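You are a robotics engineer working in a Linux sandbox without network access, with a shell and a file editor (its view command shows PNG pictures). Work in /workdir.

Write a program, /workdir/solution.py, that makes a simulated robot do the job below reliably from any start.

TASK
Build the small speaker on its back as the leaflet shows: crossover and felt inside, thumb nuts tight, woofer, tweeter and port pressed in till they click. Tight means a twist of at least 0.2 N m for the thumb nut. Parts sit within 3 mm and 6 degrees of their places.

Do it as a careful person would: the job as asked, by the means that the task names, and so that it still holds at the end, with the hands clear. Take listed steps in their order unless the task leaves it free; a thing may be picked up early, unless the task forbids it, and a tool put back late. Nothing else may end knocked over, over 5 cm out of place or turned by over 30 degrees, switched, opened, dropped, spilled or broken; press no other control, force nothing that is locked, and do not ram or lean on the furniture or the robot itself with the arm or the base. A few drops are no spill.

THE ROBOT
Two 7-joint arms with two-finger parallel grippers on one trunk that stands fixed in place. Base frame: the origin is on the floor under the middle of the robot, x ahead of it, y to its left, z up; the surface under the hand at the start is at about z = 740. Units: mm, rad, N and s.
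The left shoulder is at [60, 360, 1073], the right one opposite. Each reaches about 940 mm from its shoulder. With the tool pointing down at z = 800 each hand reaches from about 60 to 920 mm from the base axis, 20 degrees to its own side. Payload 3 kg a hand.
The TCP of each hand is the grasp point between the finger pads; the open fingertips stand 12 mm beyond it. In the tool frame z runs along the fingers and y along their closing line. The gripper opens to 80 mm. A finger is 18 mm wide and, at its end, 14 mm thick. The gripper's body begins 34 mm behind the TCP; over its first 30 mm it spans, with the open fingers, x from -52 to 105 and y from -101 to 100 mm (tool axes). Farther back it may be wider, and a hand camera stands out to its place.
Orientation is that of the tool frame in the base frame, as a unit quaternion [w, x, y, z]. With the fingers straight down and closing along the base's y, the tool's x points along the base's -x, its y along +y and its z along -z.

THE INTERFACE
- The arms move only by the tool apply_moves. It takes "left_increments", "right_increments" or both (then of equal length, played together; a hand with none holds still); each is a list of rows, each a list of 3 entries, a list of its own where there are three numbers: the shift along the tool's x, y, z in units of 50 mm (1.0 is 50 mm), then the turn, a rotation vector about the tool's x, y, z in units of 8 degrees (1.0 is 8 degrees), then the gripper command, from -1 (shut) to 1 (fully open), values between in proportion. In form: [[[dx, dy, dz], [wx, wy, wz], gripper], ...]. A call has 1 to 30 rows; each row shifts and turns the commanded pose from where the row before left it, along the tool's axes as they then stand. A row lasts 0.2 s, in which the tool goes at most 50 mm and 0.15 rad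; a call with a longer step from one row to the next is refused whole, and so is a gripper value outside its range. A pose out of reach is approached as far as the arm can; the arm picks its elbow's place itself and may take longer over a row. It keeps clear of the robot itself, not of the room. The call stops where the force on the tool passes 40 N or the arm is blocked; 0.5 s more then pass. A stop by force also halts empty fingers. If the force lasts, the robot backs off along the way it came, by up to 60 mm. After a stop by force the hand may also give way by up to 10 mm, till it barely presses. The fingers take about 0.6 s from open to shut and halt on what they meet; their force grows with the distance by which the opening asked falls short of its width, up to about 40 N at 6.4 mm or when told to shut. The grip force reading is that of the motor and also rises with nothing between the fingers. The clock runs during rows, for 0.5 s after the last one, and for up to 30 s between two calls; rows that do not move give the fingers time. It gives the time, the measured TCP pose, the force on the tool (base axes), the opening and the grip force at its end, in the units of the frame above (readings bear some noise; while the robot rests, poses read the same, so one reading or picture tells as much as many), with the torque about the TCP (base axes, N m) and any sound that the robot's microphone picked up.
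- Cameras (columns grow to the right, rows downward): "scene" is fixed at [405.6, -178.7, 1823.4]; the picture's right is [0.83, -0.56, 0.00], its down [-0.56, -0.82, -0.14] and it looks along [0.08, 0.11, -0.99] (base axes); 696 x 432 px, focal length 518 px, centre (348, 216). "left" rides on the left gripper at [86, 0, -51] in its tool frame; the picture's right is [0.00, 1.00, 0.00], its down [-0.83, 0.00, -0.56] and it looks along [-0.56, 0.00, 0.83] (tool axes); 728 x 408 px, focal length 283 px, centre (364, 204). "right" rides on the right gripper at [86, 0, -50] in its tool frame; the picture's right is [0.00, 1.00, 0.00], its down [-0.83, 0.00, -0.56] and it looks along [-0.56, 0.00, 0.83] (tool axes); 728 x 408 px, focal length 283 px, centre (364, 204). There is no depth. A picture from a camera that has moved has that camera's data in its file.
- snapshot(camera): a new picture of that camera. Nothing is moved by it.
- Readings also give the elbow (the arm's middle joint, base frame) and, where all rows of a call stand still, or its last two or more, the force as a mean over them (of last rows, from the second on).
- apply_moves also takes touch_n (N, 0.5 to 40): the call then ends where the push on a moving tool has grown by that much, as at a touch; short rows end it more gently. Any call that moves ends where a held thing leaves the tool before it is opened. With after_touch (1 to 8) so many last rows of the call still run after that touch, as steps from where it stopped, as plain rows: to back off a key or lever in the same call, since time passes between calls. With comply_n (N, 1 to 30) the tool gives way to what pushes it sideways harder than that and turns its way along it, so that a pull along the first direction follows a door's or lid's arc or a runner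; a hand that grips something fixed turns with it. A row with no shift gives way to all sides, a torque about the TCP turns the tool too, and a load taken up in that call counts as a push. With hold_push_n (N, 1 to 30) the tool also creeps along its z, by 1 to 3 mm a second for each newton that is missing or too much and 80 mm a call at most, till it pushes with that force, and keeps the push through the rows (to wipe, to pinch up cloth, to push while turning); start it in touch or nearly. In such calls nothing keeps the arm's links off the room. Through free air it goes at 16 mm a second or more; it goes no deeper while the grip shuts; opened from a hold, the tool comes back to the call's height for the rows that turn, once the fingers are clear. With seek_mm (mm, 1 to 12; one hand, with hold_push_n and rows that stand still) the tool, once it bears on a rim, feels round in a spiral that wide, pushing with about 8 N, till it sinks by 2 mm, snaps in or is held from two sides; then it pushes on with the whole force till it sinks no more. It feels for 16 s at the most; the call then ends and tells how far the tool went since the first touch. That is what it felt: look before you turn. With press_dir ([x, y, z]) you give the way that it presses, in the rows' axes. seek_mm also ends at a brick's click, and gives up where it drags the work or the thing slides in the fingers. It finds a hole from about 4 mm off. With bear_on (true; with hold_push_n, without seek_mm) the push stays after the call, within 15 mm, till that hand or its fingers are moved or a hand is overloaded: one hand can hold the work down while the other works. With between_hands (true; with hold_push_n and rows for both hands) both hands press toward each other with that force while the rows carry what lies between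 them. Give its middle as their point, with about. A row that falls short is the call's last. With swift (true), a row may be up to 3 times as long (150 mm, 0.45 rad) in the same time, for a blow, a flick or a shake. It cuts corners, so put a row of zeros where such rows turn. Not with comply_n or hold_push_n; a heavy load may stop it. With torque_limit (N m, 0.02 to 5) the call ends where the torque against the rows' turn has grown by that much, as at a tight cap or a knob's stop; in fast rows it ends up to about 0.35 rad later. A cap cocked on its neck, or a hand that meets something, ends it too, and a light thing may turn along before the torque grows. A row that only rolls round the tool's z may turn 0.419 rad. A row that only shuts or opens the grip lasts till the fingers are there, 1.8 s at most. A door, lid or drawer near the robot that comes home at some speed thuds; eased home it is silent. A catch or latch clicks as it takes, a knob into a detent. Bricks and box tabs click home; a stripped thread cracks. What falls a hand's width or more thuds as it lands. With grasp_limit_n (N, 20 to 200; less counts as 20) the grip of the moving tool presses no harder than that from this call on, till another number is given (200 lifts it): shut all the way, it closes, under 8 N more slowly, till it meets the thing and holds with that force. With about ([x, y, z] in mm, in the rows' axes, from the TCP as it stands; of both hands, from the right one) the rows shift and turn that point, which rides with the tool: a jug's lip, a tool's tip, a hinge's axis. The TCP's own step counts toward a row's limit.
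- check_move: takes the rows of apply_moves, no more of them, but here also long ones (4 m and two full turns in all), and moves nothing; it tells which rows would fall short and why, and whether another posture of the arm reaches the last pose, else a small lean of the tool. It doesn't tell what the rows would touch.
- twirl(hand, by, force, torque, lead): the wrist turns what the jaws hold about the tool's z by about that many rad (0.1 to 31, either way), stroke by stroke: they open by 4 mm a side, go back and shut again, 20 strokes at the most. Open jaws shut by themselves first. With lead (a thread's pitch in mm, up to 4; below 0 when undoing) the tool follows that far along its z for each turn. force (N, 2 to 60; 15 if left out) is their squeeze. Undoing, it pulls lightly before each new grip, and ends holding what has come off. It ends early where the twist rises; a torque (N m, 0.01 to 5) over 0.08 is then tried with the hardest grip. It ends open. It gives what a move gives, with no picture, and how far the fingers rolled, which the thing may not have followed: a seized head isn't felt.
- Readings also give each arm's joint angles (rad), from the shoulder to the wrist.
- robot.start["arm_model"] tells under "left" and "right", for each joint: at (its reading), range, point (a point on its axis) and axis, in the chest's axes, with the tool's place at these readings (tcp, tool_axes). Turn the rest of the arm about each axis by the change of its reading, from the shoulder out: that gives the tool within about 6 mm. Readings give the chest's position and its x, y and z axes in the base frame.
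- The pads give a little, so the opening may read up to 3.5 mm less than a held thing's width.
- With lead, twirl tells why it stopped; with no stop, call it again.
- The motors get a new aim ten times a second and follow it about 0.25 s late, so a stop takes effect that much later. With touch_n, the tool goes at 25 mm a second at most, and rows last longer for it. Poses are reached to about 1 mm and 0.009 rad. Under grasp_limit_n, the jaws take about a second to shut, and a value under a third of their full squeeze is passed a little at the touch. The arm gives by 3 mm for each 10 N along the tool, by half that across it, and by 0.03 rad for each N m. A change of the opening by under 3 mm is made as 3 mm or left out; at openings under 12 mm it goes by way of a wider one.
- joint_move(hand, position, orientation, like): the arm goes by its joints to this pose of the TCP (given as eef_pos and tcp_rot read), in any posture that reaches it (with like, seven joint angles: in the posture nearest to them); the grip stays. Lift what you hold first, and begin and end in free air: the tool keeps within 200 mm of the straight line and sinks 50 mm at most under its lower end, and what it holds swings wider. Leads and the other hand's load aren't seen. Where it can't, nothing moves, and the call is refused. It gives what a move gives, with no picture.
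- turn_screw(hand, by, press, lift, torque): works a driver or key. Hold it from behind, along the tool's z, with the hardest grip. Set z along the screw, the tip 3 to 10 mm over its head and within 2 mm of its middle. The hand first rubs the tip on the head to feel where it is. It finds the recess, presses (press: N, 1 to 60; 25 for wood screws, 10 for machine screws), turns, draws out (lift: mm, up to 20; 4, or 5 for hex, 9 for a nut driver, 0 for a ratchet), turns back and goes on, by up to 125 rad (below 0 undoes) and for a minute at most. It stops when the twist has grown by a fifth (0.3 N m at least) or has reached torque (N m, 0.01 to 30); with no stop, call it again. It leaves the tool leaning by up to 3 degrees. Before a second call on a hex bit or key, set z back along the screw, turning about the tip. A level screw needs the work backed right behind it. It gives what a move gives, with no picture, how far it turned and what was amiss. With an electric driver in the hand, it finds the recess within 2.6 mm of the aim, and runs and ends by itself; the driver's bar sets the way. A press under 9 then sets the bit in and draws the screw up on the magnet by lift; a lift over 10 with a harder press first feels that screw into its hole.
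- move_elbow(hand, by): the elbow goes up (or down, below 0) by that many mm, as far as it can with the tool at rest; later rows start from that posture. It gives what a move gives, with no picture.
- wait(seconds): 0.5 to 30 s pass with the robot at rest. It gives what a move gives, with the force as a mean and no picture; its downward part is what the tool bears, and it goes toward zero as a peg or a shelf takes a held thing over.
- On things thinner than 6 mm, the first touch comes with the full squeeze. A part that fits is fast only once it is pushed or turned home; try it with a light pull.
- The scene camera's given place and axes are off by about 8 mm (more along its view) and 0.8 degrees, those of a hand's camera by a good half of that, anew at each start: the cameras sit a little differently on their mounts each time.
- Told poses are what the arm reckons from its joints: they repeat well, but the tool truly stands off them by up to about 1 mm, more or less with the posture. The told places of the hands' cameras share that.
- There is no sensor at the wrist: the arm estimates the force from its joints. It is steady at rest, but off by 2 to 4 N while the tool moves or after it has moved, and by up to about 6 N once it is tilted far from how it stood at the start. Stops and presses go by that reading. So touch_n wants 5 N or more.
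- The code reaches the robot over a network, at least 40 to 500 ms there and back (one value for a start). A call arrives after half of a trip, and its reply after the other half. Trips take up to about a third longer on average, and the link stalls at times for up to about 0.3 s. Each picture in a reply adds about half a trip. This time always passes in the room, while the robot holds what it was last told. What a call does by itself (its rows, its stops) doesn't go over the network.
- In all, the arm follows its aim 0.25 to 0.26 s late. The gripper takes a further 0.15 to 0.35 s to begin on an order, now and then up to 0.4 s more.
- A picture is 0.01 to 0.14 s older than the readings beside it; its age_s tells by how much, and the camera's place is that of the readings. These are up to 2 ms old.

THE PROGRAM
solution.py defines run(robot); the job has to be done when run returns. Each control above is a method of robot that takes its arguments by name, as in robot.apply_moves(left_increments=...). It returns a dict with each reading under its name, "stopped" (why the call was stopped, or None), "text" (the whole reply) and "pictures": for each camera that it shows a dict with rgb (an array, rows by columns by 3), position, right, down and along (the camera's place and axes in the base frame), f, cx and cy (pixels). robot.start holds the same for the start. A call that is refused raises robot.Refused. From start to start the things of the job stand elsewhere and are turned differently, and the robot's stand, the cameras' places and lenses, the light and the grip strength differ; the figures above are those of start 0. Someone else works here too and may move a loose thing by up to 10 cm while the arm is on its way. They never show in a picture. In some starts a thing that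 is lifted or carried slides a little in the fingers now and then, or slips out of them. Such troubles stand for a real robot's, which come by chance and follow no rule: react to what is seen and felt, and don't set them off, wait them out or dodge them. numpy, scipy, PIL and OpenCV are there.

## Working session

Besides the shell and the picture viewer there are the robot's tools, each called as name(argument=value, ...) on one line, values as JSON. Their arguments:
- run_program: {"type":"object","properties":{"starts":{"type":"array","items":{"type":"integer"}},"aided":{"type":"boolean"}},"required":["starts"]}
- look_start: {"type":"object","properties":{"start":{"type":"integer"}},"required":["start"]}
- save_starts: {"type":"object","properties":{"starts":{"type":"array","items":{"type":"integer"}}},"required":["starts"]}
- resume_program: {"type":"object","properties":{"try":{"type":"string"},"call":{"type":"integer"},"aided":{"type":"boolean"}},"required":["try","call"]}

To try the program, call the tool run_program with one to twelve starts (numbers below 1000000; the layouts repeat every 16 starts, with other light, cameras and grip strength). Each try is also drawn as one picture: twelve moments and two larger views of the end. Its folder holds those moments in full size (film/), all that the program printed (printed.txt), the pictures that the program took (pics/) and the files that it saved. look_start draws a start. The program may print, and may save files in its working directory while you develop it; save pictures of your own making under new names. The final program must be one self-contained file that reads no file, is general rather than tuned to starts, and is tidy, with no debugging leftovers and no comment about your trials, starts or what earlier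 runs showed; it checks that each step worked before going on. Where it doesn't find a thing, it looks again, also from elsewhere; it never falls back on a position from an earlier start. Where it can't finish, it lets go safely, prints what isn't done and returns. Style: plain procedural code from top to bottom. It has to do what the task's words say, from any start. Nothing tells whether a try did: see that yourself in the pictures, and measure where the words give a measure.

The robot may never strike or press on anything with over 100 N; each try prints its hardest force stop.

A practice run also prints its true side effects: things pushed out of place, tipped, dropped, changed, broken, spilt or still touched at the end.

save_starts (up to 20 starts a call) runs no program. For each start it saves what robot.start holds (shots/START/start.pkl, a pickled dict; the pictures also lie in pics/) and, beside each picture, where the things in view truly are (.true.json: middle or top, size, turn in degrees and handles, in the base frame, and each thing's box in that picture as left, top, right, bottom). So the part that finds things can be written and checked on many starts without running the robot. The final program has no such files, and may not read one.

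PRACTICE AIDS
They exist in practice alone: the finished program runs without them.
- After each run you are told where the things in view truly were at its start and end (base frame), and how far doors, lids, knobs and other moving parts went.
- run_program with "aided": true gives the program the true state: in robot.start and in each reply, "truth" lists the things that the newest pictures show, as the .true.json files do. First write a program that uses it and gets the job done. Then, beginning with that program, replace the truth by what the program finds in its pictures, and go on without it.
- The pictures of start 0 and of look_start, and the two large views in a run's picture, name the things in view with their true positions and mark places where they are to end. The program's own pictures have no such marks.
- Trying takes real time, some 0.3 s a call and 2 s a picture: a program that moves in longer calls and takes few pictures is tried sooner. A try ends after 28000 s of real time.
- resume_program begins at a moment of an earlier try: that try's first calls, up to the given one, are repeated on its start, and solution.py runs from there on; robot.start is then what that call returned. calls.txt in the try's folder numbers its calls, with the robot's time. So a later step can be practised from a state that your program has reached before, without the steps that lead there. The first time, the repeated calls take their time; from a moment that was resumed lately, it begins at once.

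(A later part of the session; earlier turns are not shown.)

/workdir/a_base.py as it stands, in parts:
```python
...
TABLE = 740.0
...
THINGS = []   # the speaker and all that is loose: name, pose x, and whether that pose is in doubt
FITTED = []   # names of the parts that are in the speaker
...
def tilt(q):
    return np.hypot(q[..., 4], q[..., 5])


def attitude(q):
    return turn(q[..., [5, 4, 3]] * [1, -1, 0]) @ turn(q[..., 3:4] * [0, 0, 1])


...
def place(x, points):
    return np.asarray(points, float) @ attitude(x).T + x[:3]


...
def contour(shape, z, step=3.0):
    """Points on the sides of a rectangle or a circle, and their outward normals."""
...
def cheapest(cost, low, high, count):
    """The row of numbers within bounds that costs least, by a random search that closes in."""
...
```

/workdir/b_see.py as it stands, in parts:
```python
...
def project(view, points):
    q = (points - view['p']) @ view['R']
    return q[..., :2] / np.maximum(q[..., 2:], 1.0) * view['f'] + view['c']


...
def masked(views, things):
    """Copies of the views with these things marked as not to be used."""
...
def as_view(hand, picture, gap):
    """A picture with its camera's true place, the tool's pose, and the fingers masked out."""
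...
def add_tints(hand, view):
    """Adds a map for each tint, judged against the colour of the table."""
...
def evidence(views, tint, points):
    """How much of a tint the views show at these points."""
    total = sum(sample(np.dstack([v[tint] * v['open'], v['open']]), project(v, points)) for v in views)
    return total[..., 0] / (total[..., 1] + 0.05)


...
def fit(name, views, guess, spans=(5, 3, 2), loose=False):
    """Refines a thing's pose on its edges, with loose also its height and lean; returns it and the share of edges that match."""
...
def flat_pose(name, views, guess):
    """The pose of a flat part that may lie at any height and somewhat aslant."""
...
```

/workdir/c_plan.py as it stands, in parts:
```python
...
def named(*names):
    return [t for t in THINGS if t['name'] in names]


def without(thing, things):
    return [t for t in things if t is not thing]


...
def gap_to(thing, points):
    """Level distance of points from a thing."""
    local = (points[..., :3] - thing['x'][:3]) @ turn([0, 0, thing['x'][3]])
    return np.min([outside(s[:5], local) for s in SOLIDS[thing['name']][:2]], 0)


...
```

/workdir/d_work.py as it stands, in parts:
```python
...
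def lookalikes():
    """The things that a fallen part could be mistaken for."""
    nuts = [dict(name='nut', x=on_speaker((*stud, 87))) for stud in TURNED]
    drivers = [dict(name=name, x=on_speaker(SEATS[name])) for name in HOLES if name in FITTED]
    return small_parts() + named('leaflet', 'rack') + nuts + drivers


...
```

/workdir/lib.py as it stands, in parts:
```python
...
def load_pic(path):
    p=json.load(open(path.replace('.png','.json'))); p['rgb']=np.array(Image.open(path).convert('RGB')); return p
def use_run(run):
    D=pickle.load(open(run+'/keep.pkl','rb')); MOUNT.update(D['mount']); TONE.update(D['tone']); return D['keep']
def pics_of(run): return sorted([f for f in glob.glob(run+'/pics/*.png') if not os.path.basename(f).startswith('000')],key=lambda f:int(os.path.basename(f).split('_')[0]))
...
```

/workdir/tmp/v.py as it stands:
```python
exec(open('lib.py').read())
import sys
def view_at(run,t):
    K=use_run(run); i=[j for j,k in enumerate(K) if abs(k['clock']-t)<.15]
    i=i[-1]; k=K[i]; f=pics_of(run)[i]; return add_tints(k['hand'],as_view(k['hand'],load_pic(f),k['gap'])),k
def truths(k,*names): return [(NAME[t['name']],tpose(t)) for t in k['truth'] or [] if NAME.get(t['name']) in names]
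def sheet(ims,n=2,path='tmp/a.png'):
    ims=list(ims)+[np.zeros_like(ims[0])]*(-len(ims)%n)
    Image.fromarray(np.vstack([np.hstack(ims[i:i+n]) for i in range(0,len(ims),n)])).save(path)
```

run_program(starts=[300,301,302,303,304,305,306,307,308,309])

```text
start 300: the program ran to its end; ended at 1564 s after 793 calls; force stops 0; side effects: none; picture: runs/039_start300/film.png
truly, at the start (base frame, mm): speaker cabinet middle [665.0, -125.0, 789.0], turned -90.0 degrees; crossover board middle [426.0, 12.0, 754.0], turned -139.0 degrees; felt block middle [568.0, 28.0, 753.0], turned -84.0 degrees; baffle board middle [699.0, -303.0, 766.0], turned -103.0 degrees; woofer middle [688.0, 95.0, 759.0], turned -50.0 degrees; tweeter middle [913.0, 115.0, 752.0], turned -144.0 degrees; port tube middle [772.0, 22.0, 758.0], turned 25.0 degrees; thumb nut middle [578.0, -308.0, 747.0], turned 80.0 degrees; thumb nut middle [496.0, -158.0, 747.0], turned 160.0 degrees; thumb nut middle [533.0, -308.0, 747.0], turned -164.0 degrees; thumb nut middle [469.0, -248.0, 747.0], turned 178.0 degrees; short glass valve middle [641.0, 255.0, 788.0], turned -90.0 degrees; metal valve middle [703.0, 195.0, 779.0], turned -90.0 degrees; lamp lens middle [572.0, 184.0, 754.0], turned -90.0 degrees; transformer module middle [703.0, 255.0, 775.0], turned -90.0 degrees; transformer module middle [765.0, 195.0, 780.0], turned -90.0 degrees
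truly, at the end (base frame, mm): speaker cabinet middle [663.0, -116.0, 789.0], turned -116.0 degrees; baffle board middle [657.0, -113.0, 822.0], turned -116.0 degrees; woofer middle [617.0, -94.0, 816.0], turned -121.0 degrees; tweeter middle [709.0, -138.0, 823.0], turned -127.0 degrees; port tube middle [668.0, -118.0, 817.0], turned -108.0 degrees; thumb nut middle [562.0, -119.0, 834.0], turned 136.0 degrees; thumb nut middle [711.0, -191.0, 834.0], turned 176.0 degrees; thumb nut middle [752.0, -107.0, 834.0], turned -116.0 degrees; thumb nut middle [603.0, -35.0, 834.0], turned -155.0 degrees; baffle rest middle [678.0, -298.0, 751.0], turned -103.0 degrees; control knob middle [572.0, 325.0, 754.0], turned -90.0 degrees; control knob middle [572.0, 278.0, 754.0], turned -90.0 degrees; short glass valve middle [641.0, 255.0, 788.0], turned -90.0 degrees; control knob middle [572.0, 231.0, 754.0], turned -90.0 degrees; short glass valve middle [703.0, 315.0, 788.0], turned -90.0 degrees; lamp lens middle [572.0, 184.0, 754.0], turned -90.0 degrees
port: the right hand did not get through: stopped in row 4 (right hand): the held thing left the tool; the commanded pose is now the measured one
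tweeter: the tweeter sits badly in the fingers
The speaker is built.

start 301: the program ran to its end; ended at 1289 s after 737 calls; force stops 0; side effects: none; picture: runs/039_start301/film.png
truly, at the start (base frame, mm): speaker cabinet middle [656.0, -84.0, 789.0], turned -97.0 degrees; crossover board middle [634.0, 120.0, 754.0], turned 161.0 degrees; felt block middle [763.0, 45.0, 753.0], turned -101.0 degrees; baffle board middle [631.0, -267.0, 766.0], turned -103.0 degrees; woofer middle [411.0, 86.0, 759.0], turned -173.0 degrees; tweeter middle [871.0, 176.0, 752.0], turned 90.0 degrees; port tube middle [524.0, 56.0, 758.0], turned -106.0 degrees; thumb nut middle [416.0, -83.0, 747.0], turned -171.0 degrees; thumb nut middle [472.0, -75.0, 747.0], turned 45.0 degrees; thumb nut middle [807.0, -70.0, 747.0], turned 86.0 degrees; thumb nut middle [430.0, -163.0, 747.0], turned 3.0 degrees; lamp lens middle [572.0, 234.0, 754.0], turned -90.0 degrees; control knob middle [572.0, 281.0, 754.0], turned -90.0 degrees; baffle rest middle [610.0, -263.0, 751.0], turned -103.0 degrees; short glass valve middle [641.0, 305.0, 788.0], turned -90.0 degrees; metal valve middle [703.0, 245.0, 779.0], turned -90.0 degrees
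truly, at the end (base frame, mm): speaker cabinet middle [610.0, -80.0, 789.0], turned -108.0 degrees; baffle board middle [604.0, -78.0, 822.0], turned -108.0 degrees; woofer middle [562.0, -65.0, 816.0], turned 119.0 degrees; tweeter middle [659.0, -96.0, 823.0], turned 22.0 degrees; port tube middle [615.0, -82.0, 817.0], turned 171.0 degrees; thumb nut middle [539.0, -8.0, 834.0], turned -150.0 degrees; thumb nut middle [669.0, -148.0, 834.0], turned 80.0 degrees; thumb nut middle [511.0, -97.0, 834.0], turned 125.0 degrees; thumb nut middle [697.0, -59.0, 834.0], turned 38.0 degrees; baffle rest middle [610.0, -263.0, 751.0], turned -103.0 degrees; control knob middle [572.0, 375.0, 754.0], turned -90.0 degrees; control knob middle [572.0, 328.0, 754.0], turned -90.0 degrees; short glass valve middle [641.0, 305.0, 788.0], turned -90.0 degrees; control knob middle [572.0, 281.0, 754.0], turned -90.0 degrees; lamp lens middle [572.0, 234.0, 754.0], turned -90.0 degrees; short glass valve middle [703.0, 365.0, 788.0], turned -90.0 degrees
thumb nut 1: the nut is not where it was
The speaker is built.

start 302: the program ran to its end; ended at 1088 s after 662 calls; force stops 0; side effects: none; picture: runs/039_start302/film.png
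truly, at the start (base frame, mm): speaker cabinet middle [668.0, -210.0, 789.0], turned -90.0 degrees; crossover board middle [655.0, -67.0, 754.0], turned -95.0 degrees; felt block middle [757.0, -62.0, 753.0], turned -71.0 degrees; baffle board middle [690.0, -405.0, 766.0], turned -80.0 degrees; woofer middle [628.0, 40.0, 759.0], turned 59.0 degrees; tweeter middle [718.0, 29.0, 752.0], turned 140.0 degrees; port tube middle [428.0, -44.0, 758.0], turned 75.0 degrees; thumb nut middle [503.0, -285.0, 747.0], turned 118.0 degrees; thumb nut middle [481.0, -64.0, 747.0], turned 119.0 degrees; thumb nut middle [448.0, -419.0, 747.0], turned 108.0 degrees; thumb nut middle [438.0, -202.0, 747.0], turned 89.0 degrees; lamp lens middle [572.0, 134.0, 754.0], turned -90.0 degrees; control knob middle [572.0, 181.0, 754.0], turned -90.0 degrees; short glass valve middle [641.0, 205.0, 788.0], turned -90.0 degrees; baffle rest middle [669.0, -409.0, 751.0], turned -80.0 degrees; control knob middle [572.0, 228.0, 754.0], turned -90.0 degrees
truly, at the end (base frame, mm): speaker cabinet middle [671.0, -203.0, 789.0], turned -88.0 degrees; felt block middle [623.0, -205.0, 765.0], turned -88.0 degrees; baffle board middle [666.0, -202.0, 822.0], turned -88.0 degrees; woofer middle [622.0, -204.0, 816.0], turned 26.0 degrees; tweeter middle [724.0, -200.0, 823.0], turned 103.0 degrees; port tube middle [678.0, -202.0, 817.0], turned 37.0 degrees; thumb nut middle [746.0, -153.0, 834.0], turned 175.0 degrees; thumb nut middle [584.0, -253.0, 834.0], turned 159.0 degrees; thumb nut middle [750.0, -247.0, 834.0], turned -179.0 degrees; thumb nut middle [581.0, -159.0, 834.0], turned 139.0 degrees; baffle rest middle [669.0, -409.0, 751.0], turned -80.0 degrees; control knob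 middle [572.0, 275.0, 754.0], turned -90.0 degrees; control knob middle [572.0, 228.0, 754.0], turned -90.0 degrees; short glass valve middle [641.0, 205.0, 788.0], turned -90.0 degrees; preamp chassis middle [650.0, 505.0, 792.0], turned -90.0 degrees; control knob middle [572.0, 181.0, 754.0], turned -90.0 degrees
crossover: a move of the right hand ended early: stopped in row 5 (right hand): the held thing left the tool; the commanded pose is now the measured one
The speaker is built.

start 303: the program ran to its end; ended at 1172 s after 669 calls; force stops 0; side effects: none; picture: runs/039_start303/film.png
truly, at the start (base frame, mm): speaker cabinet middle [740.0, -143.0, 789.0], turned -98.0 degrees; crossover board middle [533.0, -210.0, 754.0], turned -124.0 degrees; felt block middle [825.0, -5.0, 753.0], turned -81.0 degrees; baffle board middle [693.0, -318.0, 766.0], turned -87.0 degrees; woofer middle [501.0, 19.0, 759.0], turned 66.0 degrees; tweeter middle [741.0, -10.0, 752.0], turned 73.0 degrees; port tube middle [781.0, 99.0, 758.0], turned -73.0 degrees; thumb nut middle [550.0, -102.0, 747.0], turned 89.0 degrees; thumb nut middle [656.0, 66.0, 747.0], turned 50.0 degrees; thumb nut middle [518.0, -343.0, 747.0], turned 22.0 degrees; thumb nut middle [693.0, -444.0, 747.0], turned 131.0 degrees; short glass valve middle [691.0, 255.0, 788.0], turned -90.0 degrees; metal valve middle [753.0, 195.0, 779.0], turned -90.0 degrees; transformer module middle [753.0, 255.0, 775.0], turned -90.0 degrees; lamp lens middle [622.0, 184.0, 754.0], turned -90.0 degrees; tall glass valve middle [815.0, 255.0, 802.0], turned -90.0 degrees
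truly, at the end (base frame, mm): speaker cabinet middle [709.0, -149.0, 789.0], turned -123.0 degrees; baffle board middle [704.0, -146.0, 822.0], turned -123.0 degrees; woofer middle [667.0, -122.0, 816.0], turned -8.0 degrees; tweeter middle [753.0, -177.0, 823.0], turned 61.0 degrees; port tube middle [714.0, -152.0, 817.0], turned -141.0 degrees; thumb nut middle [609.0, -140.0, 834.0], turned 127.0 degrees; thumb nut middle [748.0, -230.0, 834.0], turned 63.0 degrees; thumb nut middle [660.0, -61.0, 834.0], turned 68.0 degrees; thumb nut middle [800.0, -152.0, 834.0], turned -172.0 degrees; baffle rest middle [672.0, -319.0, 751.0], turned -87.0 degrees; control knob middle [622.0, 325.0, 754.0], turned -90.0 degrees; control knob middle [622.0, 278.0, 754.0], turned -90.0 degrees; control knob middle [622.0, 231.0, 754.0], turned -90.0 degrees; short glass valve middle [691.0, 255.0, 788.0], turned -90.0 degrees; lamp lens middle [622.0, 184.0, 754.0], turned -90.0 degrees; short glass valve middle [753.0, 315.0, 788.0], turned -90.0 degrees
The speaker is built.

start 304: the program ran to its end; ended at 1071 s after 697 calls; force stops 0; side effects: none; picture: runs/039_start304/film.png
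truly, at the start (base frame, mm): speaker cabinet middle [621.0, -91.0, 789.0], turned -89.0 degrees; crossover board middle [608.0, 63.0, 754.0], turned 95.0 degrees; felt block middle [777.0, 33.0, 753.0], turned -25.0 degrees; baffle board middle [713.0, -260.0, 766.0], turned -102.0 degrees; woofer middle [779.0, -109.0, 759.0], turned -8.0 degrees; tweeter middle [688.0, 144.0, 752.0], turned -95.0 degrees; port tube middle [375.0, 70.0, 758.0], turned 104.0 degrees; thumb nut middle [699.0, 57.0, 747.0], turned 177.0 degrees; thumb nut middle [491.0, -257.0, 747.0], turned -178.0 degrees; thumb nut middle [478.0, -179.0, 747.0], turned -108.0 degrees; thumb nut middle [566.0, -258.0, 747.0], turned 108.0 degrees; metal valve middle [703.0, 245.0, 779.0], turned -90.0 degrees; transformer module middle [765.0, 245.0, 780.0], turned -90.0 degrees; tall glass valve middle [765.0, 305.0, 802.0], turned -90.0 degrees; short glass valve middle [641.0, 305.0, 788.0], turned -90.0 degrees; transformer module middle [703.0, 305.0, 775.0], turned -90.0 degrees
truly, at the end (base frame, mm): speaker cabinet middle [615.0, -88.0, 789.0], turned -102.0 degrees; baffle board middle [610.0, -87.0, 822.0], turned -102.0 degrees; woofer middle [567.0, -78.0, 816.0], turned 11.0 degrees; tweeter middle [667.0, -99.0, 823.0], turned 143.0 degrees; port tube middle [622.0, -90.0, 817.0], turned 37.0 degrees; thumb nut middle [700.0, -58.0, 834.0], turned -58.0 degrees; thumb nut middle [681.0, -150.0, 834.0], turned -143.0 degrees; thumb nut middle [518.0, -116.0, 834.0], turned -56.0 degrees; thumb nut middle [538.0, -24.0, 834.0], turned 154.0 degrees; baffle rest middle [692.0, -255.0, 751.0], turned -102.0 degrees; control knob middle [572.0, 375.0, 754.0], turned -90.0 degrees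; control knob middle [572.0, 328.0, 754.0], turned -90.0 degrees; short glass valve middle [641.0, 305.0, 788.0], turned -90.0 degrees; control knob middle [572.0, 281.0, 754.0], turned -90.0 degrees; lamp lens middle [572.0, 234.0, 754.0], turned -90.0 degrees; short glass valve middle [703.0, 365.0, 788.0], turned -90.0 degrees
The speaker is built.

start 305: the program ran to its end; ended at 1583 s after 851 calls; force stops 0; side effects: none; picture: runs/039_start305/film.png
truly, at the start (base frame, mm): speaker cabinet middle [725.0, -220.0, 789.0], turned -91.0 degrees; crossover board middle [500.0, -131.0, 754.0], turned -111.0 degrees; felt block middle [848.0, -83.0, 753.0], turned -93.0 degrees; baffle board middle [773.0, -375.0, 766.0], turned -87.0 degrees; woofer middle [741.0, -36.0, 759.0], turned 60.0 degrees; tweeter middle [744.0, 56.0, 752.0], turned 80.0 degrees; port tube middle [592.0, 65.0, 758.0], turned 73.0 degrees; thumb nut middle [881.0, 53.0, 747.0], turned 37.0 degrees; thumb nut middle [577.0, -182.0, 747.0], turned -57.0 degrees; thumb nut middle [830.0, -485.0, 747.0], turned -113.0 degrees; thumb nut middle [536.0, -281.0, 747.0], turned -15.0 degrees; lamp lens middle [672.0, 134.0, 754.0], turned -90.0 degrees; control knob middle [672.0, 181.0, 754.0], turned -90.0 degrees; baffle rest middle [752.0, -376.0, 751.0], turned -87.0 degrees; control knob middle [672.0, 228.0, 754.0], turned -90.0 degrees; short glass valve middle [741.0, 205.0, 788.0], turned -90.0 degrees
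truly, at the end (base frame, mm): speaker cabinet middle [728.0, -217.0, 789.0], turned -94.0 degrees; baffle board middle [721.0, -217.0, 822.0], turned -94.0 degrees; woofer middle [678.0, -213.0, 816.0], turned 9.0 degrees; tweeter middle [779.0, -221.0, 823.0], turned -19.0 degrees; port tube middle [733.0, -218.0, 817.0], turned 28.0 degrees; thumb nut middle [636.0, -257.0, 834.0], turned 166.0 degrees; thumb nut middle [643.0, -163.0, 834.0], turned -23.0 degrees; thumb nut middle [809.0, -176.0, 834.0], turned 20.0 degrees; thumb nut middle [801.0, -269.0, 834.0], turned 42.0 degrees; baffle rest middle [752.0, -376.0, 751.0], turned -87.0 degrees; control knob middle [672.0, 275.0, 754.0], turned -90.0 degrees; control knob middle [672.0, 228.0, 754.0], turned -90.0 degrees; control knob middle [672.0, 181.0, 754.0], turned -90.0 degrees; short glass valve middle [741.0, 205.0, 788.0], turned -90.0 degrees; preamp chassis middle [750.0, 505.0, 792.0], turned -90.0 degrees
thumb nut 2: the nut slipped out
woofer: the right hand did not get through: stopped in row 8 (right hand): the held thing left the tool; the commanded pose is now the measured one
woofer: the woofer slipped out
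tweeter: the part did not go into its place
The speaker is built.

start 306: the program ran to its end; ended at 1036 s after 662 calls; force stops 0; side effects: none; picture: runs/039_start306/film.png
truly, at the start (base frame, mm): speaker cabinet middle [648.0, -95.0, 789.0], turned -93.0 degrees; crossover board middle [455.0, -1.0, 754.0], turned -101.0 degrees; felt block middle [764.0, 29.0, 753.0], turned -78.0 degrees; baffle board middle [633.0, -277.0, 766.0], turned -89.0 degrees; woofer middle [524.0, 130.0, 759.0], turned 177.0 degrees; tweeter middle [725.0, 123.0, 752.0], turned -107.0 degrees; port tube middle [602.0, 100.0, 758.0], turned 158.0 degrees; thumb nut middle [663.0, 8.0, 747.0], turned -78.0 degrees; thumb nut middle [668.0, 89.0, 747.0], turned -166.0 degrees; thumb nut middle [786.0, -200.0, 747.0], turned -159.0 degrees; thumb nut middle [459.0, -103.0, 747.0], turned -42.0 degrees; short glass valve middle [641.0, 305.0, 788.0], turned -90.0 degrees; metal valve middle [703.0, 245.0, 779.0], turned -90.0 degrees; transformer module middle [703.0, 305.0, 775.0], turned -90.0 degrees; tall glass valve middle [765.0, 305.0, 802.0], turned -90.0 degrees; control knob middle [572.0, 281.0, 754.0], turned -90.0 degrees
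truly, at the end (base frame, mm): speaker cabinet middle [645.0, -93.0, 789.0], turned -98.0 degrees; baffle board middle [639.0, -92.0, 822.0], turned -97.0 degrees; woofer middle [596.0, -86.0, 816.0], turned 124.0 degrees; tweeter middle [697.0, -99.0, 823.0], turned -151.0 degrees; port tube middle [651.0, -94.0, 817.0], turned 112.0 degrees; thumb nut middle [550.0, -128.0, 834.0], turned -1.0 degrees; thumb nut middle [715.0, -150.0, 834.0], turned -140.0 degrees; thumb nut middle [727.0, -57.0, 834.0], turned -97.0 degrees; thumb nut middle [563.0, -35.0, 834.0], turned -2.0 degrees; baffle rest middle [612.0, -277.0, 751.0], turned -89.0 degrees; control knob middle [572.0, 375.0, 754.0], turned -90.0 degrees; control knob middle [572.0, 328.0, 754.0], turned -90.0 degrees; short glass valve middle [641.0, 305.0, 788.0], turned -90.0 degrees; control knob middle [572.0, 281.0, 754.0], turned -90.0 degrees; lamp lens middle [572.0, 234.0, 754.0], turned -90.0 degrees; short glass valve middle [703.0, 365.0, 788.0], turned -90.0 degrees
The speaker is built.

start 307: the program ran to its end; ended at 1303 s after 686 calls; force stops 0; side effects: none; picture: runs/039_start307/film.png
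truly, at the start (base frame, mm): speaker cabinet middle [782.0, -142.0, 789.0], turned 74.0 degrees; crossover board middle [867.0, 5.0, 754.0], turned -108.0 degrees; felt block middle [568.0, -18.0, 753.0], turned -88.0 degrees; baffle board middle [782.0, -316.0, 766.0], turned -91.0 degrees; woofer middle [680.0, 96.0, 759.0], turned 10.0 degrees; tweeter middle [773.0, 104.0, 752.0], turned -50.0 degrees; port tube middle [556.0, -121.0, 758.0], turned 68.0 degrees; thumb nut middle [519.0, 72.0, 747.0], turned 9.0 degrees; thumb nut middle [736.0, 8.0, 747.0], turned -153.0 degrees; thumb nut middle [643.0, -315.0, 747.0], turned 44.0 degrees; thumb nut middle [578.0, -378.0, 747.0], turned -93.0 degrees; lamp lens middle [672.0, 184.0, 754.0], turned -90.0 degrees; short glass valve middle [741.0, 255.0, 788.0], turned -90.0 degrees; control knob middle [672.0, 231.0, 754.0], turned -90.0 degrees; control knob middle [672.0, 278.0, 754.0], turned -90.0 degrees; control knob middle [672.0, 325.0, 754.0], turned -90.0 degrees
truly, at the end (base frame, mm): speaker cabinet middle [681.0, -140.0, 789.0], turned 70.0 degrees; baffle board middle [686.0, -142.0, 822.0], turned 70.0 degrees; woofer middle [728.0, -156.0, 816.0], turned -45.0 degrees; tweeter middle [632.0, -122.0, 823.0], turned 175.0 degrees; port tube middle [675.0, -138.0, 817.0], turned 17.0 degrees; thumb nut middle [748.0, -215.0, 834.0], turned 33.0 degrees; thumb nut middle [780.0, -126.0, 834.0], turned -19.0 degrees; thumb nut middle [592.0, -158.0, 834.0], turned 87.0 degrees; thumb nut middle [624.0, -70.0, 834.0], turned -27.0 degrees; baffle rest middle [761.0, -316.0, 751.0], turned -91.0 degrees; control knob middle [672.0, 325.0, 754.0], turned -90.0 degrees; control knob middle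 [672.0, 278.0, 754.0], turned -90.0 degrees; control knob middle [672.0, 231.0, 754.0], turned -90.0 degrees; short glass valve middle [741.0, 255.0, 788.0], turned -90.0 degrees; lamp lens middle [672.0, 184.0, 754.0], turned -90.0 degrees
The speaker is built.

start 308: the program ran to its end; ended at 1748 s after 900 calls; force stops 0; side effects: none; picture: runs/039_start308/film.png
truly, at the start (base frame, mm): speaker cabinet middle [643.0, -86.0, 789.0], turned -85.0 degrees; crossover board middle [795.0, -139.0, 754.0], turned -100.0 degrees; felt block middle [718.0, 126.0, 753.0], turned -162.0 degrees; baffle board middle [591.0, -308.0, 766.0], turned -85.0 degrees; woofer middle [435.0, 44.0, 759.0], turned -49.0 degrees; tweeter middle [625.0, 104.0, 752.0], turned -32.0 degrees; port tube middle [698.0, 49.0, 758.0], turned 72.0 degrees; thumb nut middle [542.0, -202.0, 747.0], turned -136.0 degrees; thumb nut middle [787.0, 12.0, 747.0], turned 137.0 degrees; thumb nut middle [409.0, -174.0, 747.0], turned -169.0 degrees; thumb nut middle [459.0, -37.0, 747.0], turned 14.0 degrees; short glass valve middle [641.0, 305.0, 788.0], turned -90.0 degrees; control knob middle [572.0, 281.0, 754.0], turned -90.0 degrees; lamp lens middle [572.0, 234.0, 754.0], turned -90.0 degrees; control knob middle [572.0, 328.0, 754.0], turned -90.0 degrees; control knob middle [572.0, 375.0, 754.0], turned -90.0 degrees
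truly, at the end (base frame, mm): speaker cabinet middle [653.0, -94.0, 789.0], turned -81.0 degrees; baffle board middle [647.0, -94.0, 822.0], turned -81.0 degrees; woofer middle [604.0, -101.0, 816.0], turned -86.0 degrees; tweeter middle [705.0, -85.0, 823.0], turned -70.0 degrees; port tube middle [659.0, -92.0, 817.0], turned 140.0 degrees; thumb nut middle [722.0, -35.0, 834.0], turned -98.0 degrees; thumb nut middle [573.0, -154.0, 834.0], turned 132.0 degrees; thumb nut middle [737.0, -128.0, 834.0], turned -133.0 degrees; thumb nut middle [558.0, -61.0, 834.0], turned 96.0 degrees; baffle rest middle [570.0, -310.0, 751.0], turned -85.0 degrees; control knob middle [572.0, 375.0, 754.0], turned -90.0 degrees; control knob middle [572.0, 328.0, 754.0], turned -90.0 degrees; short glass valve middle [641.0, 305.0, 788.0], turned -90.0 degrees; control knob middle [572.0, 281.0, 754.0], turned -90.0 degrees; lamp lens middle [572.0, 234.0, 754.0], turned -90.0 degrees; short glass valve middle [703.0, 365.0, 788.0], turned -90.0 degrees
felt: the felt sits badly in the fingers
thumb nut 1: a move of the right hand ended early: stopped in row 4 (right hand): the held thing left the tool; the commanded pose is now the measured one
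thumb nut 1: the nut sits badly in the fingers
tweeter: the part did not go into its place
tweeter: the tweeter did not click
The speaker is built.

start 309: the program ran to its end; ended at 1534 s after 852 calls; force stops 0; side effects: none; picture: runs/039_start309/film.png
truly, at the start (base frame, mm): speaker cabinet middle [679.0, -117.0, 789.0], turned -96.0 degrees; crossover board middle [488.0, 18.0, 754.0], turned -119.0 degrees; felt block middle [710.0, 99.0, 753.0], turned 174.0 degrees; baffle board middle [642.0, -293.0, 766.0], turned -91.0 degrees; woofer middle [597.0, 120.0, 759.0], turned -95.0 degrees; tweeter middle [810.0, 97.0, 752.0], turned 166.0 degrees; port tube middle [449.0, -155.0, 758.0], turned -29.0 degrees; thumb nut middle [562.0, -1.0, 747.0], turned 31.0 degrees; thumb nut middle [780.0, -2.0, 747.0], turned 85.0 degrees; thumb nut middle [378.0, -235.0, 747.0], turned 170.0 degrees; thumb nut middle [509.0, -177.0, 747.0], turned 131.0 degrees; baffle rest middle [621.0, -293.0, 751.0], turned -91.0 degrees; lamp lens middle [572.0, 234.0, 754.0], turned -90.0 degrees; short glass valve middle [641.0, 305.0, 788.0], turned -90.0 degrees; control knob middle [572.0, 281.0, 754.0], turned -90.0 degrees; control knob middle [572.0, 328.0, 754.0], turned -90.0 degrees
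truly, at the end (base frame, mm): speaker cabinet middle [681.0, -113.0, 789.0], turned -104.0 degrees; baffle board middle [675.0, -111.0, 822.0], turned -104.0 degrees; woofer middle [632.0, -101.0, 816.0], turned -148.0 degrees; tweeter middle [732.0, -125.0, 823.0], turned -149.0 degrees; port tube middle [687.0, -114.0, 817.0], turned -72.0 degrees; thumb nut middle [606.0, -47.0, 834.0], turned 14.0 degrees; thumb nut middle [584.0, -138.0, 834.0], turned -168.0 degrees; thumb nut middle [767.0, -86.0, 834.0], turned -140.0 degrees; thumb nut middle [745.0, -177.0, 834.0], turned -141.0 degrees; baffle rest middle [621.0, -293.0, 751.0], turned -91.0 degrees; control knob middle [572.0, 375.0, 754.0], turned -90.0 degrees; control knob middle [572.0, 328.0, 754.0], turned -90.0 degrees; short glass valve middle [641.0, 305.0, 788.0], turned -90.0 degrees; control knob middle [572.0, 281.0, 754.0], turned -90.0 degrees; lamp lens middle [572.0, 234.0, 754.0], turned -90.0 degrees; short glass valve middle [703.0, 365.0, 788.0], turned -90.0 degrees
thumb nut 4: a move of the left hand ended early: stopped in row 7 (left hand): the held thing left the tool; the commanded pose is now the measured one
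thumb nut 4: a move of the left hand ended early: stopped in row 4 (left hand): the held thing left the tool; the commanded pose is now the measured one
thumb nut 4: a move of the left hand ended early: stopped in row 10 (left hand): the held thing left the tool; the commanded pose is now the measured one
tweeter: the tweeter is not where it was
tweeter: a move of the right hand ended early: stopped in row 4 (right hand): the held thing left the tool; the commanded pose is now the measured one
The speaker is built.
```

```bash
cd /workdir; for n in crossover felt baffle; do echo "== $n"; for f in runs/0[23]*/log.txt; do t=$(grep "EXAMINE $n" $f | awk '{printf "%s ", $NF}' | cut -c1-40); [ -n "$t" ] && echo -n "${f:5:12}: $t| "; done; echo; done; ls runs/039_start300; head -5 runs/039_start300/calls.txt | cut -c1-300
```

```text
== crossover
028_start55/: 0 | 028_start62/: 0 | 032_start53/: 0 | 032_start63/: 0 | 032_start65/: 0 0 | 032_start71/: 0 0 | 034_start34/: 0 0 | 034_start38/: 20 0 | 034_start40/: 138 138 138 | 034_start42/: 0 0 18 0 | 034_start47/: 95 111 111 | 036_start112: 0 | 036_start119: 0 | 037_start114: 0 0 | 037_start123: 0 | 038_start127: 0 | 038_start128: 0 | 038_start129: 0 | 038_start131: 0 111 111 111 0 0 | 038_start133: 0 | 
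== felt
028_start48/: 180 170 180 | 028_start55/: 0 | 028_start57/: 0 | 028_start60/: 0 | 028_start61/: 0 | 028_start62/: 0 0 0 0 | 032_start50/: 0 | 032_start52/: 0 0 0 0 0 0 0 0 0 0 0 0 0 0 0 0 0 0 0 0 | 032_start58/: 0 | 032_start65/: 0 | 034_start38/: 9 8 | 034_start42/: 9 8 | 035_start38/: 9 9 9 8 8 8 8 8 7 7 7 7 7 | 035_start42/: 0 | 036_start112: 0 | 036_start124: 0 | 037_start118: 0 0 | 037_start123: 0 | 037_start127: 41 0 | 038_start124: 0 | 038_start128: 0 | 038_start131: 0 | 038_start135: 0 0 | 
== baffle
028_start55/: 0 0 0 0 | 028_start57/: 0 0 | 032_start59/: 0 | 032_start71/: 0 | 034_start38/: 0 | 034_start42/: 0 | 
calls.txt
film
film.png
pics
printed.txt
solution.py
1 1.4 s apply_moves
2 2.5 s apply_moves
3 4.6 s apply_moves
4 5.0 s snapshot
5 7.7 s apply_moves
```

View /workdir/runs/039_start300/film.png

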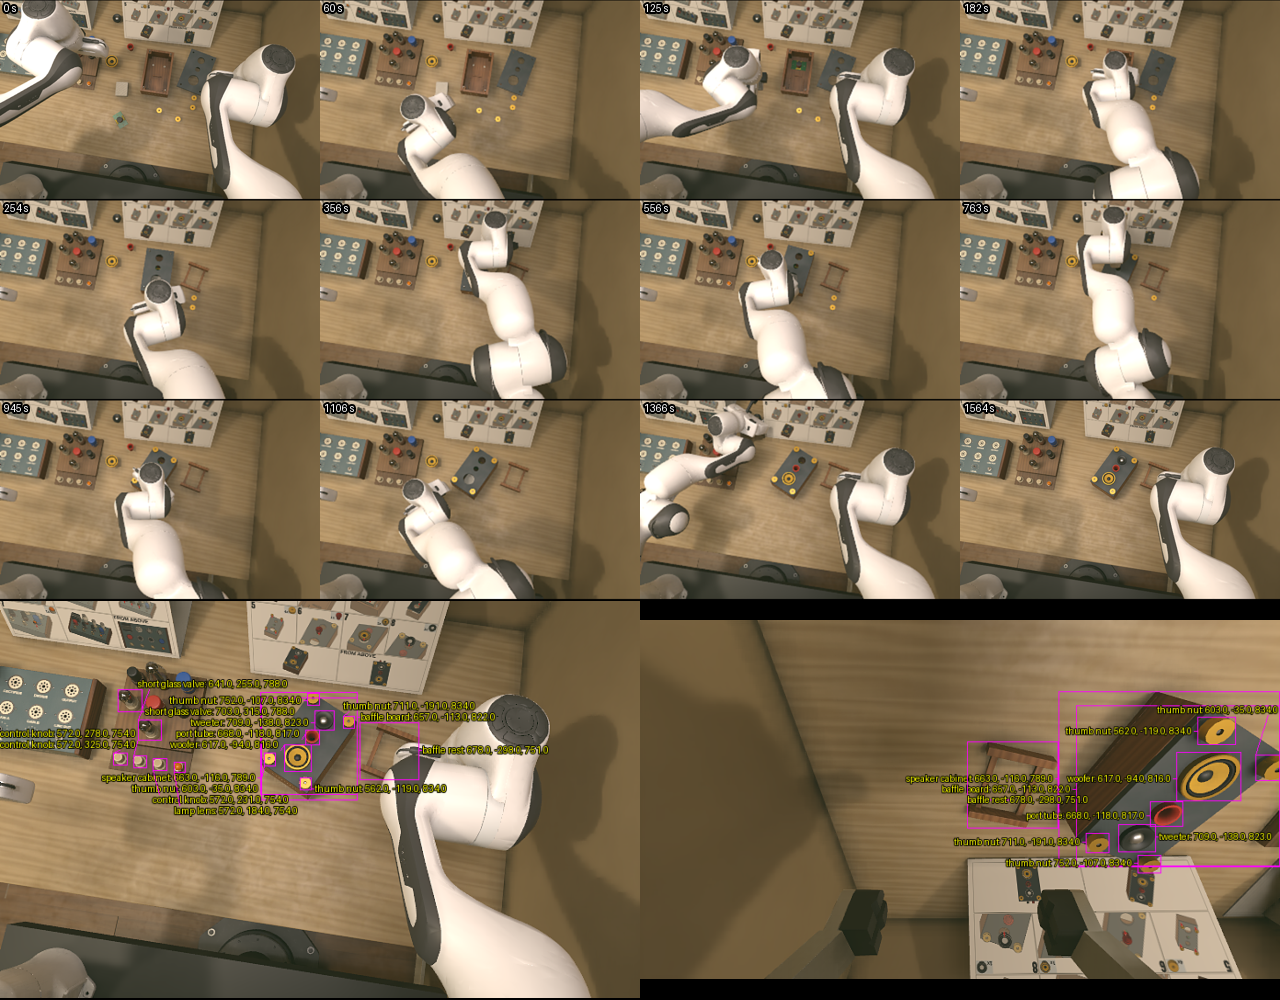

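```bash
cd /workdir && cat e5.py; cat > tmp/c1.py <<'EOF'
exec(open('tmp/v.py').read())
import re
ims=[]
for run,t in (('runs/038_start131',413.1),('runs/034_start40',None),('runs/034_start47',None)):
    if t is None: t=[float(l.split()[0]) for l in open(run+'/log.txt') if 'EXAMINE crossover' in l][-1]
    K=use_run(run); F=pics_of(run); i=[j for j,k in enumerate(K) if abs(k['clock']-t)<.15][-1]
    for j in (i-2,i-1,i):
        k=K[j]; v=as_view(k['hand'],load_pic(F[j]),k['gap'])
        T=[t for t in k['truth'] if t['name']=='crossover board']
        if not T: continue
        u=project(v,np.array(T[0]['centre'],float)).astype(int)
        im=np.pad(np.clip(v['image'],0,255).astype(np.uint8),((80,80),(80,80),(0,0)))[u[1]+10:u[1]+150,u[0]+10:u[0]+150]
        ims.append(cv2.resize(im,None,fx=3,fy=3,interpolation=cv2.INTER_CUBIC))
    print(run,t,T)
sheet(ims,3)
EOF
python tmp/c1.py
```

```text
def true_things(name):
    return [o for o in DEV['true'] if o[0] == name]

def topple():
    dice = np.random.default_rng(int(abs(AT['left'][0] * 10 + THINGS[4]['x'][0])))
    todo = named('port', 'woofer', 'tweeter') + named('nut')[:2]
    for thing in todo:
        try:
            g = fitting_grasp(thing, THINGS)
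            if g[0] < 4:
                g = any_grasp(thing, THINGS)
                if g[3] < 6: continue
            hand = g[1]
            pick(thing, hand, g[2])
            q = free_spot(thing, hand, STATE['held']['grasp'], without(thing, THINGS))
            hover(hand, q)
            b = np.radians(bearing(hand, q) + dice.uniform(-25, 25)); lean = dice.uniform(45, 62)
            q = np.r_[q[:2], 850, np.degrees(b), lean * np.cos(b), lean * np.sin(b)]
            move(hand, at_height(q, 930)); move(hand, at_height(q, 870))
            thing['x'] = pose([*q[:2], TABLE])
            let_go(hand, 80)
            move(hand, pose([*q[:2], 950], q[3]))
        except RuntimeError as e:
            note('TROUBLE sabotage', e); free_hands()
    free_hands()
    survey()
    for thing in small_parts():
        if thing['doubt']:
            examine(dict(thing) if 0 else thing)

def dev_steps(steps): return [('topple', topple), ('right', take_bearings)]
runs/038_start131 413.1 [{'name': 'crossover board', 'centre': [476.0, -246.0, 756.0], 'size': [70.0, 44.0, 28.0], 'yaw': -142.0, 'tilt': 111, 'foot_top_z': [731.0, 782.0]}]
runs/034_start40 359.2 [{'name': 'crossover board', 'centre': [752.0, -145.0, 771.0], 'size': [70.0, 44.0, 28.0], 'yaw': 69.0, 'tilt': 138, 'foot_top_z': [733.0, 808.0]}]
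runs/034_start47 377.9 [{'name': 'crossover board', 'centre': [781.0, -174.0, 768.0], 'size': [70.0, 44.0, 28.0], 'yaw': -97.0, 'tilt': 111, 'foot_top_z': [743.0, 794.0]}]
```

View /workdir/tmp/a.png

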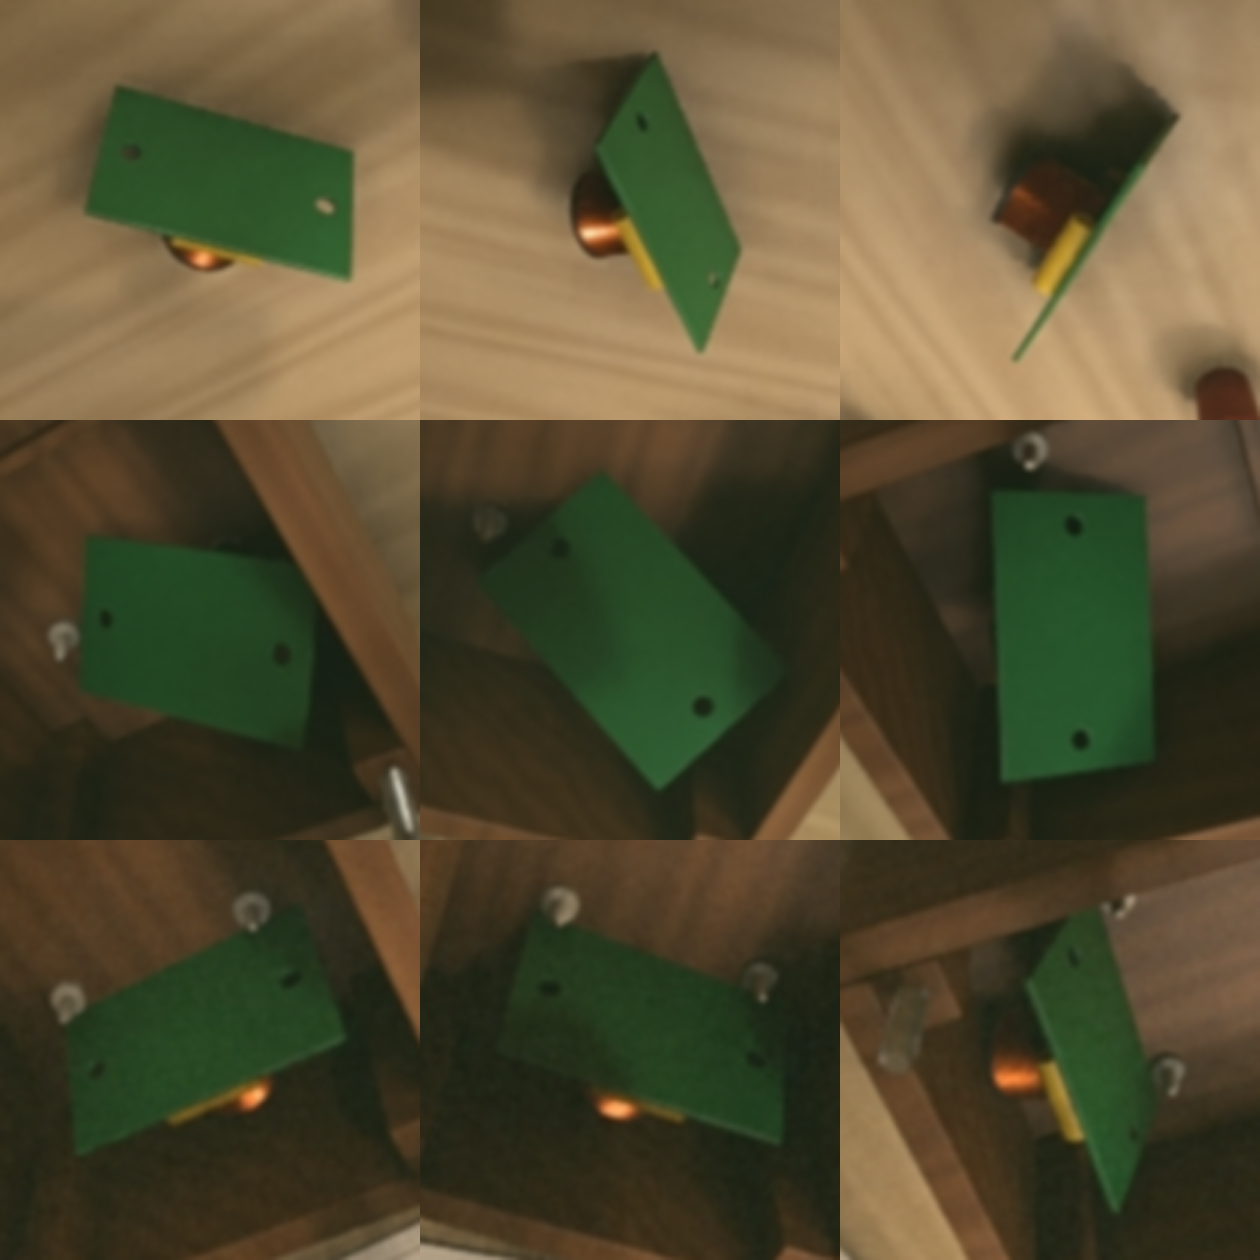

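```bash
cd /workdir && cat > tmp/c2.py <<'EOF'
exec(open('tmp/v.py').read())
import re,time
def green_miss(views, poses):
    turns = attitude(poses).transpose(0, 2, 1)
    total = 0
    for d in -8, -2, 2, 8:
        total += np.sign(d) * evidence(views, 'green', poses[:, None, :3] + contour((0, 0, 35 + d, 22 + d, 0), 1, 9)[0] @ turns).mean(1)
    for view in views:
        total += 0.15 * np.sign(((view['p'] - poses[:, :3]) * turns[:, 2]).sum(1)) * (evidence([view], 'green', poses[:, :3]) - 0.5)
    return total
def toppled(views, guess):
    out=[]
    for side in (-1,1),(1,1),(1,-1),(-1,-1):
        low=np.r_[guess[:2]-35,TABLE+5,0,np.minimum(0,np.multiply(side,180))]; high=np.r_[guess[:2]+35,TABLE+55,180,np.maximum(0,np.multiply(side,180))]
        x=cheapest(lambda p: green_miss(views,p),low,high,6000)
        x=fit('crossover',views,x,(6,4,3,2),loose=True)[0]
        out.append((green_miss(views,x[None])[0],x))
    return out
sets=[]
for run in sorted(sum([glob.glob(p) for p in sys.argv[1:]],[])):
    L=open(run+'/log.txt').read().split('\n')
    for l in L:
        if 'EXAMINE crossover' not in l: continue
        t=float(l.split()[0]); K=use_run(run); F=pics_of(run); i=[j for j,k in enumerate(K) if abs(k['clock']-t)<.15][-1]
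        THINGS[:]=K[i]['things']; FITTED[:]=K[i]['fitted']
        th=named('crossover')[0]; g=th['x']
        views=[add_tints(K[j]['hand'],as_view(K[j]['hand'],load_pic(F[j]),K[j]['gap'])) for j in (i-2,i-1,i)]
        beside = [t for t in named('cabinet', 'speaker', 'baffle') if gap_to(t, g) > 0]
        views = masked(views, without(th, lookalikes() + beside))
        T=[t for j in (i-2,i-1,i) for t in K[j]['truth'] if t['name']=='crossover board'][-1]
        x=flat_pose('crossover',views,g); t0=time.time(); o=toppled(views,g); c,y=min(o,key=lambda r:r[0])
        print(run[5:],'true tilt',T['tilt'],'flat %.2f'%green_miss(views,x[None])[0],'| top %.2f'%c,'tilt %.0f'%tilt(y),'err',place(y,(0,0,14))-T['centre'],'all',['%.2f/%.0f'%(a,tilt(b)) for a,b in o],'%.1fs'%(time.time()-t0))
EOF
timeout 560 python tmp/c2.py 'runs/038*' 'runs/034*' 'runs/037*'
```

```text
034_start34 true tilt 0 flat -1.32 | top -1.32 tilt 1 err [-0.08  1.14 -0.4 ] all ['-1.32/1', '-0.75/117', '-1.32/1', '-1.32/1'] 4.2s
034_start34 true tilt 0 flat -1.26 | top -1.26 tilt 1 err [ 0.08  0.85 -0.34] all ['-1.26/1', '-1.26/1', '-1.26/1', '-1.26/1'] 3.6s
034_start38 true tilt 20 flat -1.39 | top -1.39 tilt 19 err [ 0.84 -1.15 -0.26] all ['-1.39/19', '-1.00/81', '-0.92/87', '-1.39/19'] 3.3s
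034_start38 true tilt 0 flat -1.21 | top -1.21 tilt 0 err [ 0.71 -1.19 -0.01] all ['-1.21/0', '-1.21/0', '-1.21/0', '-1.21/0'] 3.5s
034_start40 true tilt 138 flat -1.46 | top -1.89 tilt 221 err [-0.26  0.91 -0.49] all ['-1.89/139', '-1.89/221', '-1.89/139', '-1.89/139'] 3.6s
034_start40 true tilt 138 flat -1.44 | top -1.87 tilt 139 err [-0.23  0.91 -0.55] all ['-1.87/139', '-1.87/221', '-1.39/145', '-1.87/139'] 3.2s
034_start40 true tilt 138 flat -1.44 | top -1.87 tilt 139 err [-0.32  0.71 -0.45] all ['-1.87/139', '-1.87/221', '-1.87/139', '-1.87/139'] 3.0s
034_start42 true tilt 0 flat -1.27 | top -1.27 tilt 1 err [ 0.22 -0.54  0.17] all ['-1.27/1', '-1.27/1', '-1.27/1', '-1.27/1'] 2.7s
034_start42 true tilt 0 flat -1.30 | top -1.30 tilt 0 err [ 0.39 -0.39  0.57] all ['-1.30/0', '-1.30/0', '-1.30/0', '-1.30/0'] 2.6s
034_start42 true tilt 18 flat -1.07 | top -1.07 tilt 18 err [0.35 0.21 0.88] all ['-1.07/18', '-1.07/18', '-1.07/18', '-1.07/18'] 3.2s
034_start42 true tilt 0 flat -1.39 | top -1.39 tilt 0 err [0.59 0.4  0.57] all ['-1.39/0', '-1.39/0', '-1.39/0', '-1.39/0'] 2.8s
034_start47 true tilt 95 flat -0.84 | top -1.63 tilt 98 err [-0.55  0.1  -0.12] all ['-1.63/98', '-1.25/178', '-1.23/180', '-1.27/183'] 2.9s
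034_start47 true tilt 111 flat -0.95 | top -1.81 tilt 114 err [-0.76  0.54 -0.15] all ['-1.81/114', '-1.36/162', '-1.41/181', '-1.81/114'] 3.0s
034_start47 true tilt 111 flat -0.83 | top -1.74 tilt 114 err [-0.87  0.73  0.71] all ['-1.74/114', '-1.38/181', '-1.38/180', '-1.24/178'] 3.4s
037_start114 true tilt 0 flat -1.44 | top -1.44 tilt 0 err [-0.07  0.9   1.26] all ['-1.44/0', '-1.44/0', '-1.44/0', '-1.44/0'] 2.8s
037_start114 true tilt 0 flat -1.37 | top -1.37 tilt 0 err [0.33 0.49 1.21] all ['-1.37/0', '-1.37/0', '-1.37/0', '-1.37/0'] 2.7s
037_start123 true tilt 0 flat -1.45 | top -1.45 tilt 1 err [-0.35 -0.04 -0.62] all ['-0.84/110', '-1.45/1', '-1.44/1', '-1.45/1'] 2.8s
038_start127 true tilt 0 flat -1.53 | top -1.53 tilt 0 err [ 0.27 -0.21  0.23] all ['-1.53/0', '-1.53/0', '-1.53/0', '-1.13/227'] 2.7s
038_start128 true tilt 0 flat -1.52 | top -1.52 tilt 1 err [ 0.64 -0.   -0.95] all ['-1.52/1', '-1.52/1', '-1.52/1', '-1.52/1'] 2.8s
038_start129 true tilt 0 flat -1.54 | top -1.54 tilt 1 err [ 0.59  1.08 -1.88] all ['-1.54/1', '-1.54/1', '-1.54/1', '-1.54/1'] 2.9s
038_start131 true tilt 0 flat -1.49 | top -1.49 tilt 0 err [ 0.14  1.19 -2.08] all ['-1.49/0', '-1.49/0', '-1.49/0', '-1.49/0'] 2.5s
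038_start131 true tilt 111 flat -0.87 | top -1.32 tilt 246 err [-0.57  1.37 -1.35] all ['-1.32/114', '-0.98/182', '-1.32/246', '-0.98/178'] 3.5s
038_start131 true tilt 111 flat -0.79 | top -1.28 tilt 114 err [ 0.31  1.63 -0.95] all ['-1.28/114', '-0.82/111', '-0.70/51', '-0.61/92'] 2.8s
038_start131 true tilt 111 flat -0.90 | top -1.50 tilt 246 err [-0.61  1.33 -0.87] all ['-1.50/114', '-0.86/199', '-1.50/246', '-0.91/170'] 2.5s
038_start131 true tilt 0 flat -1.46 | top -1.46 tilt 0 err [-0.22  1.22 -1.18] all ['-1.46/0', '-1.46/0', '-1.45/0', '-1.12/238'] 2.8s
038_start131 true tilt 0 flat -1.52 | top -1.52 tilt 0 err [ 0.05  0.76 -1.65] all ['-1.52/0', '-1.52/0', '-1.52/0', '-1.52/0'] 2.5s
038_start133 true tilt 0 flat -1.38 | top -1.39 tilt 0 err [ 0.24 -0.15  1.87] all ['-1.39/0', '-1.39/0', '-1.38/0', '-1.38/0'] 2.2s
```

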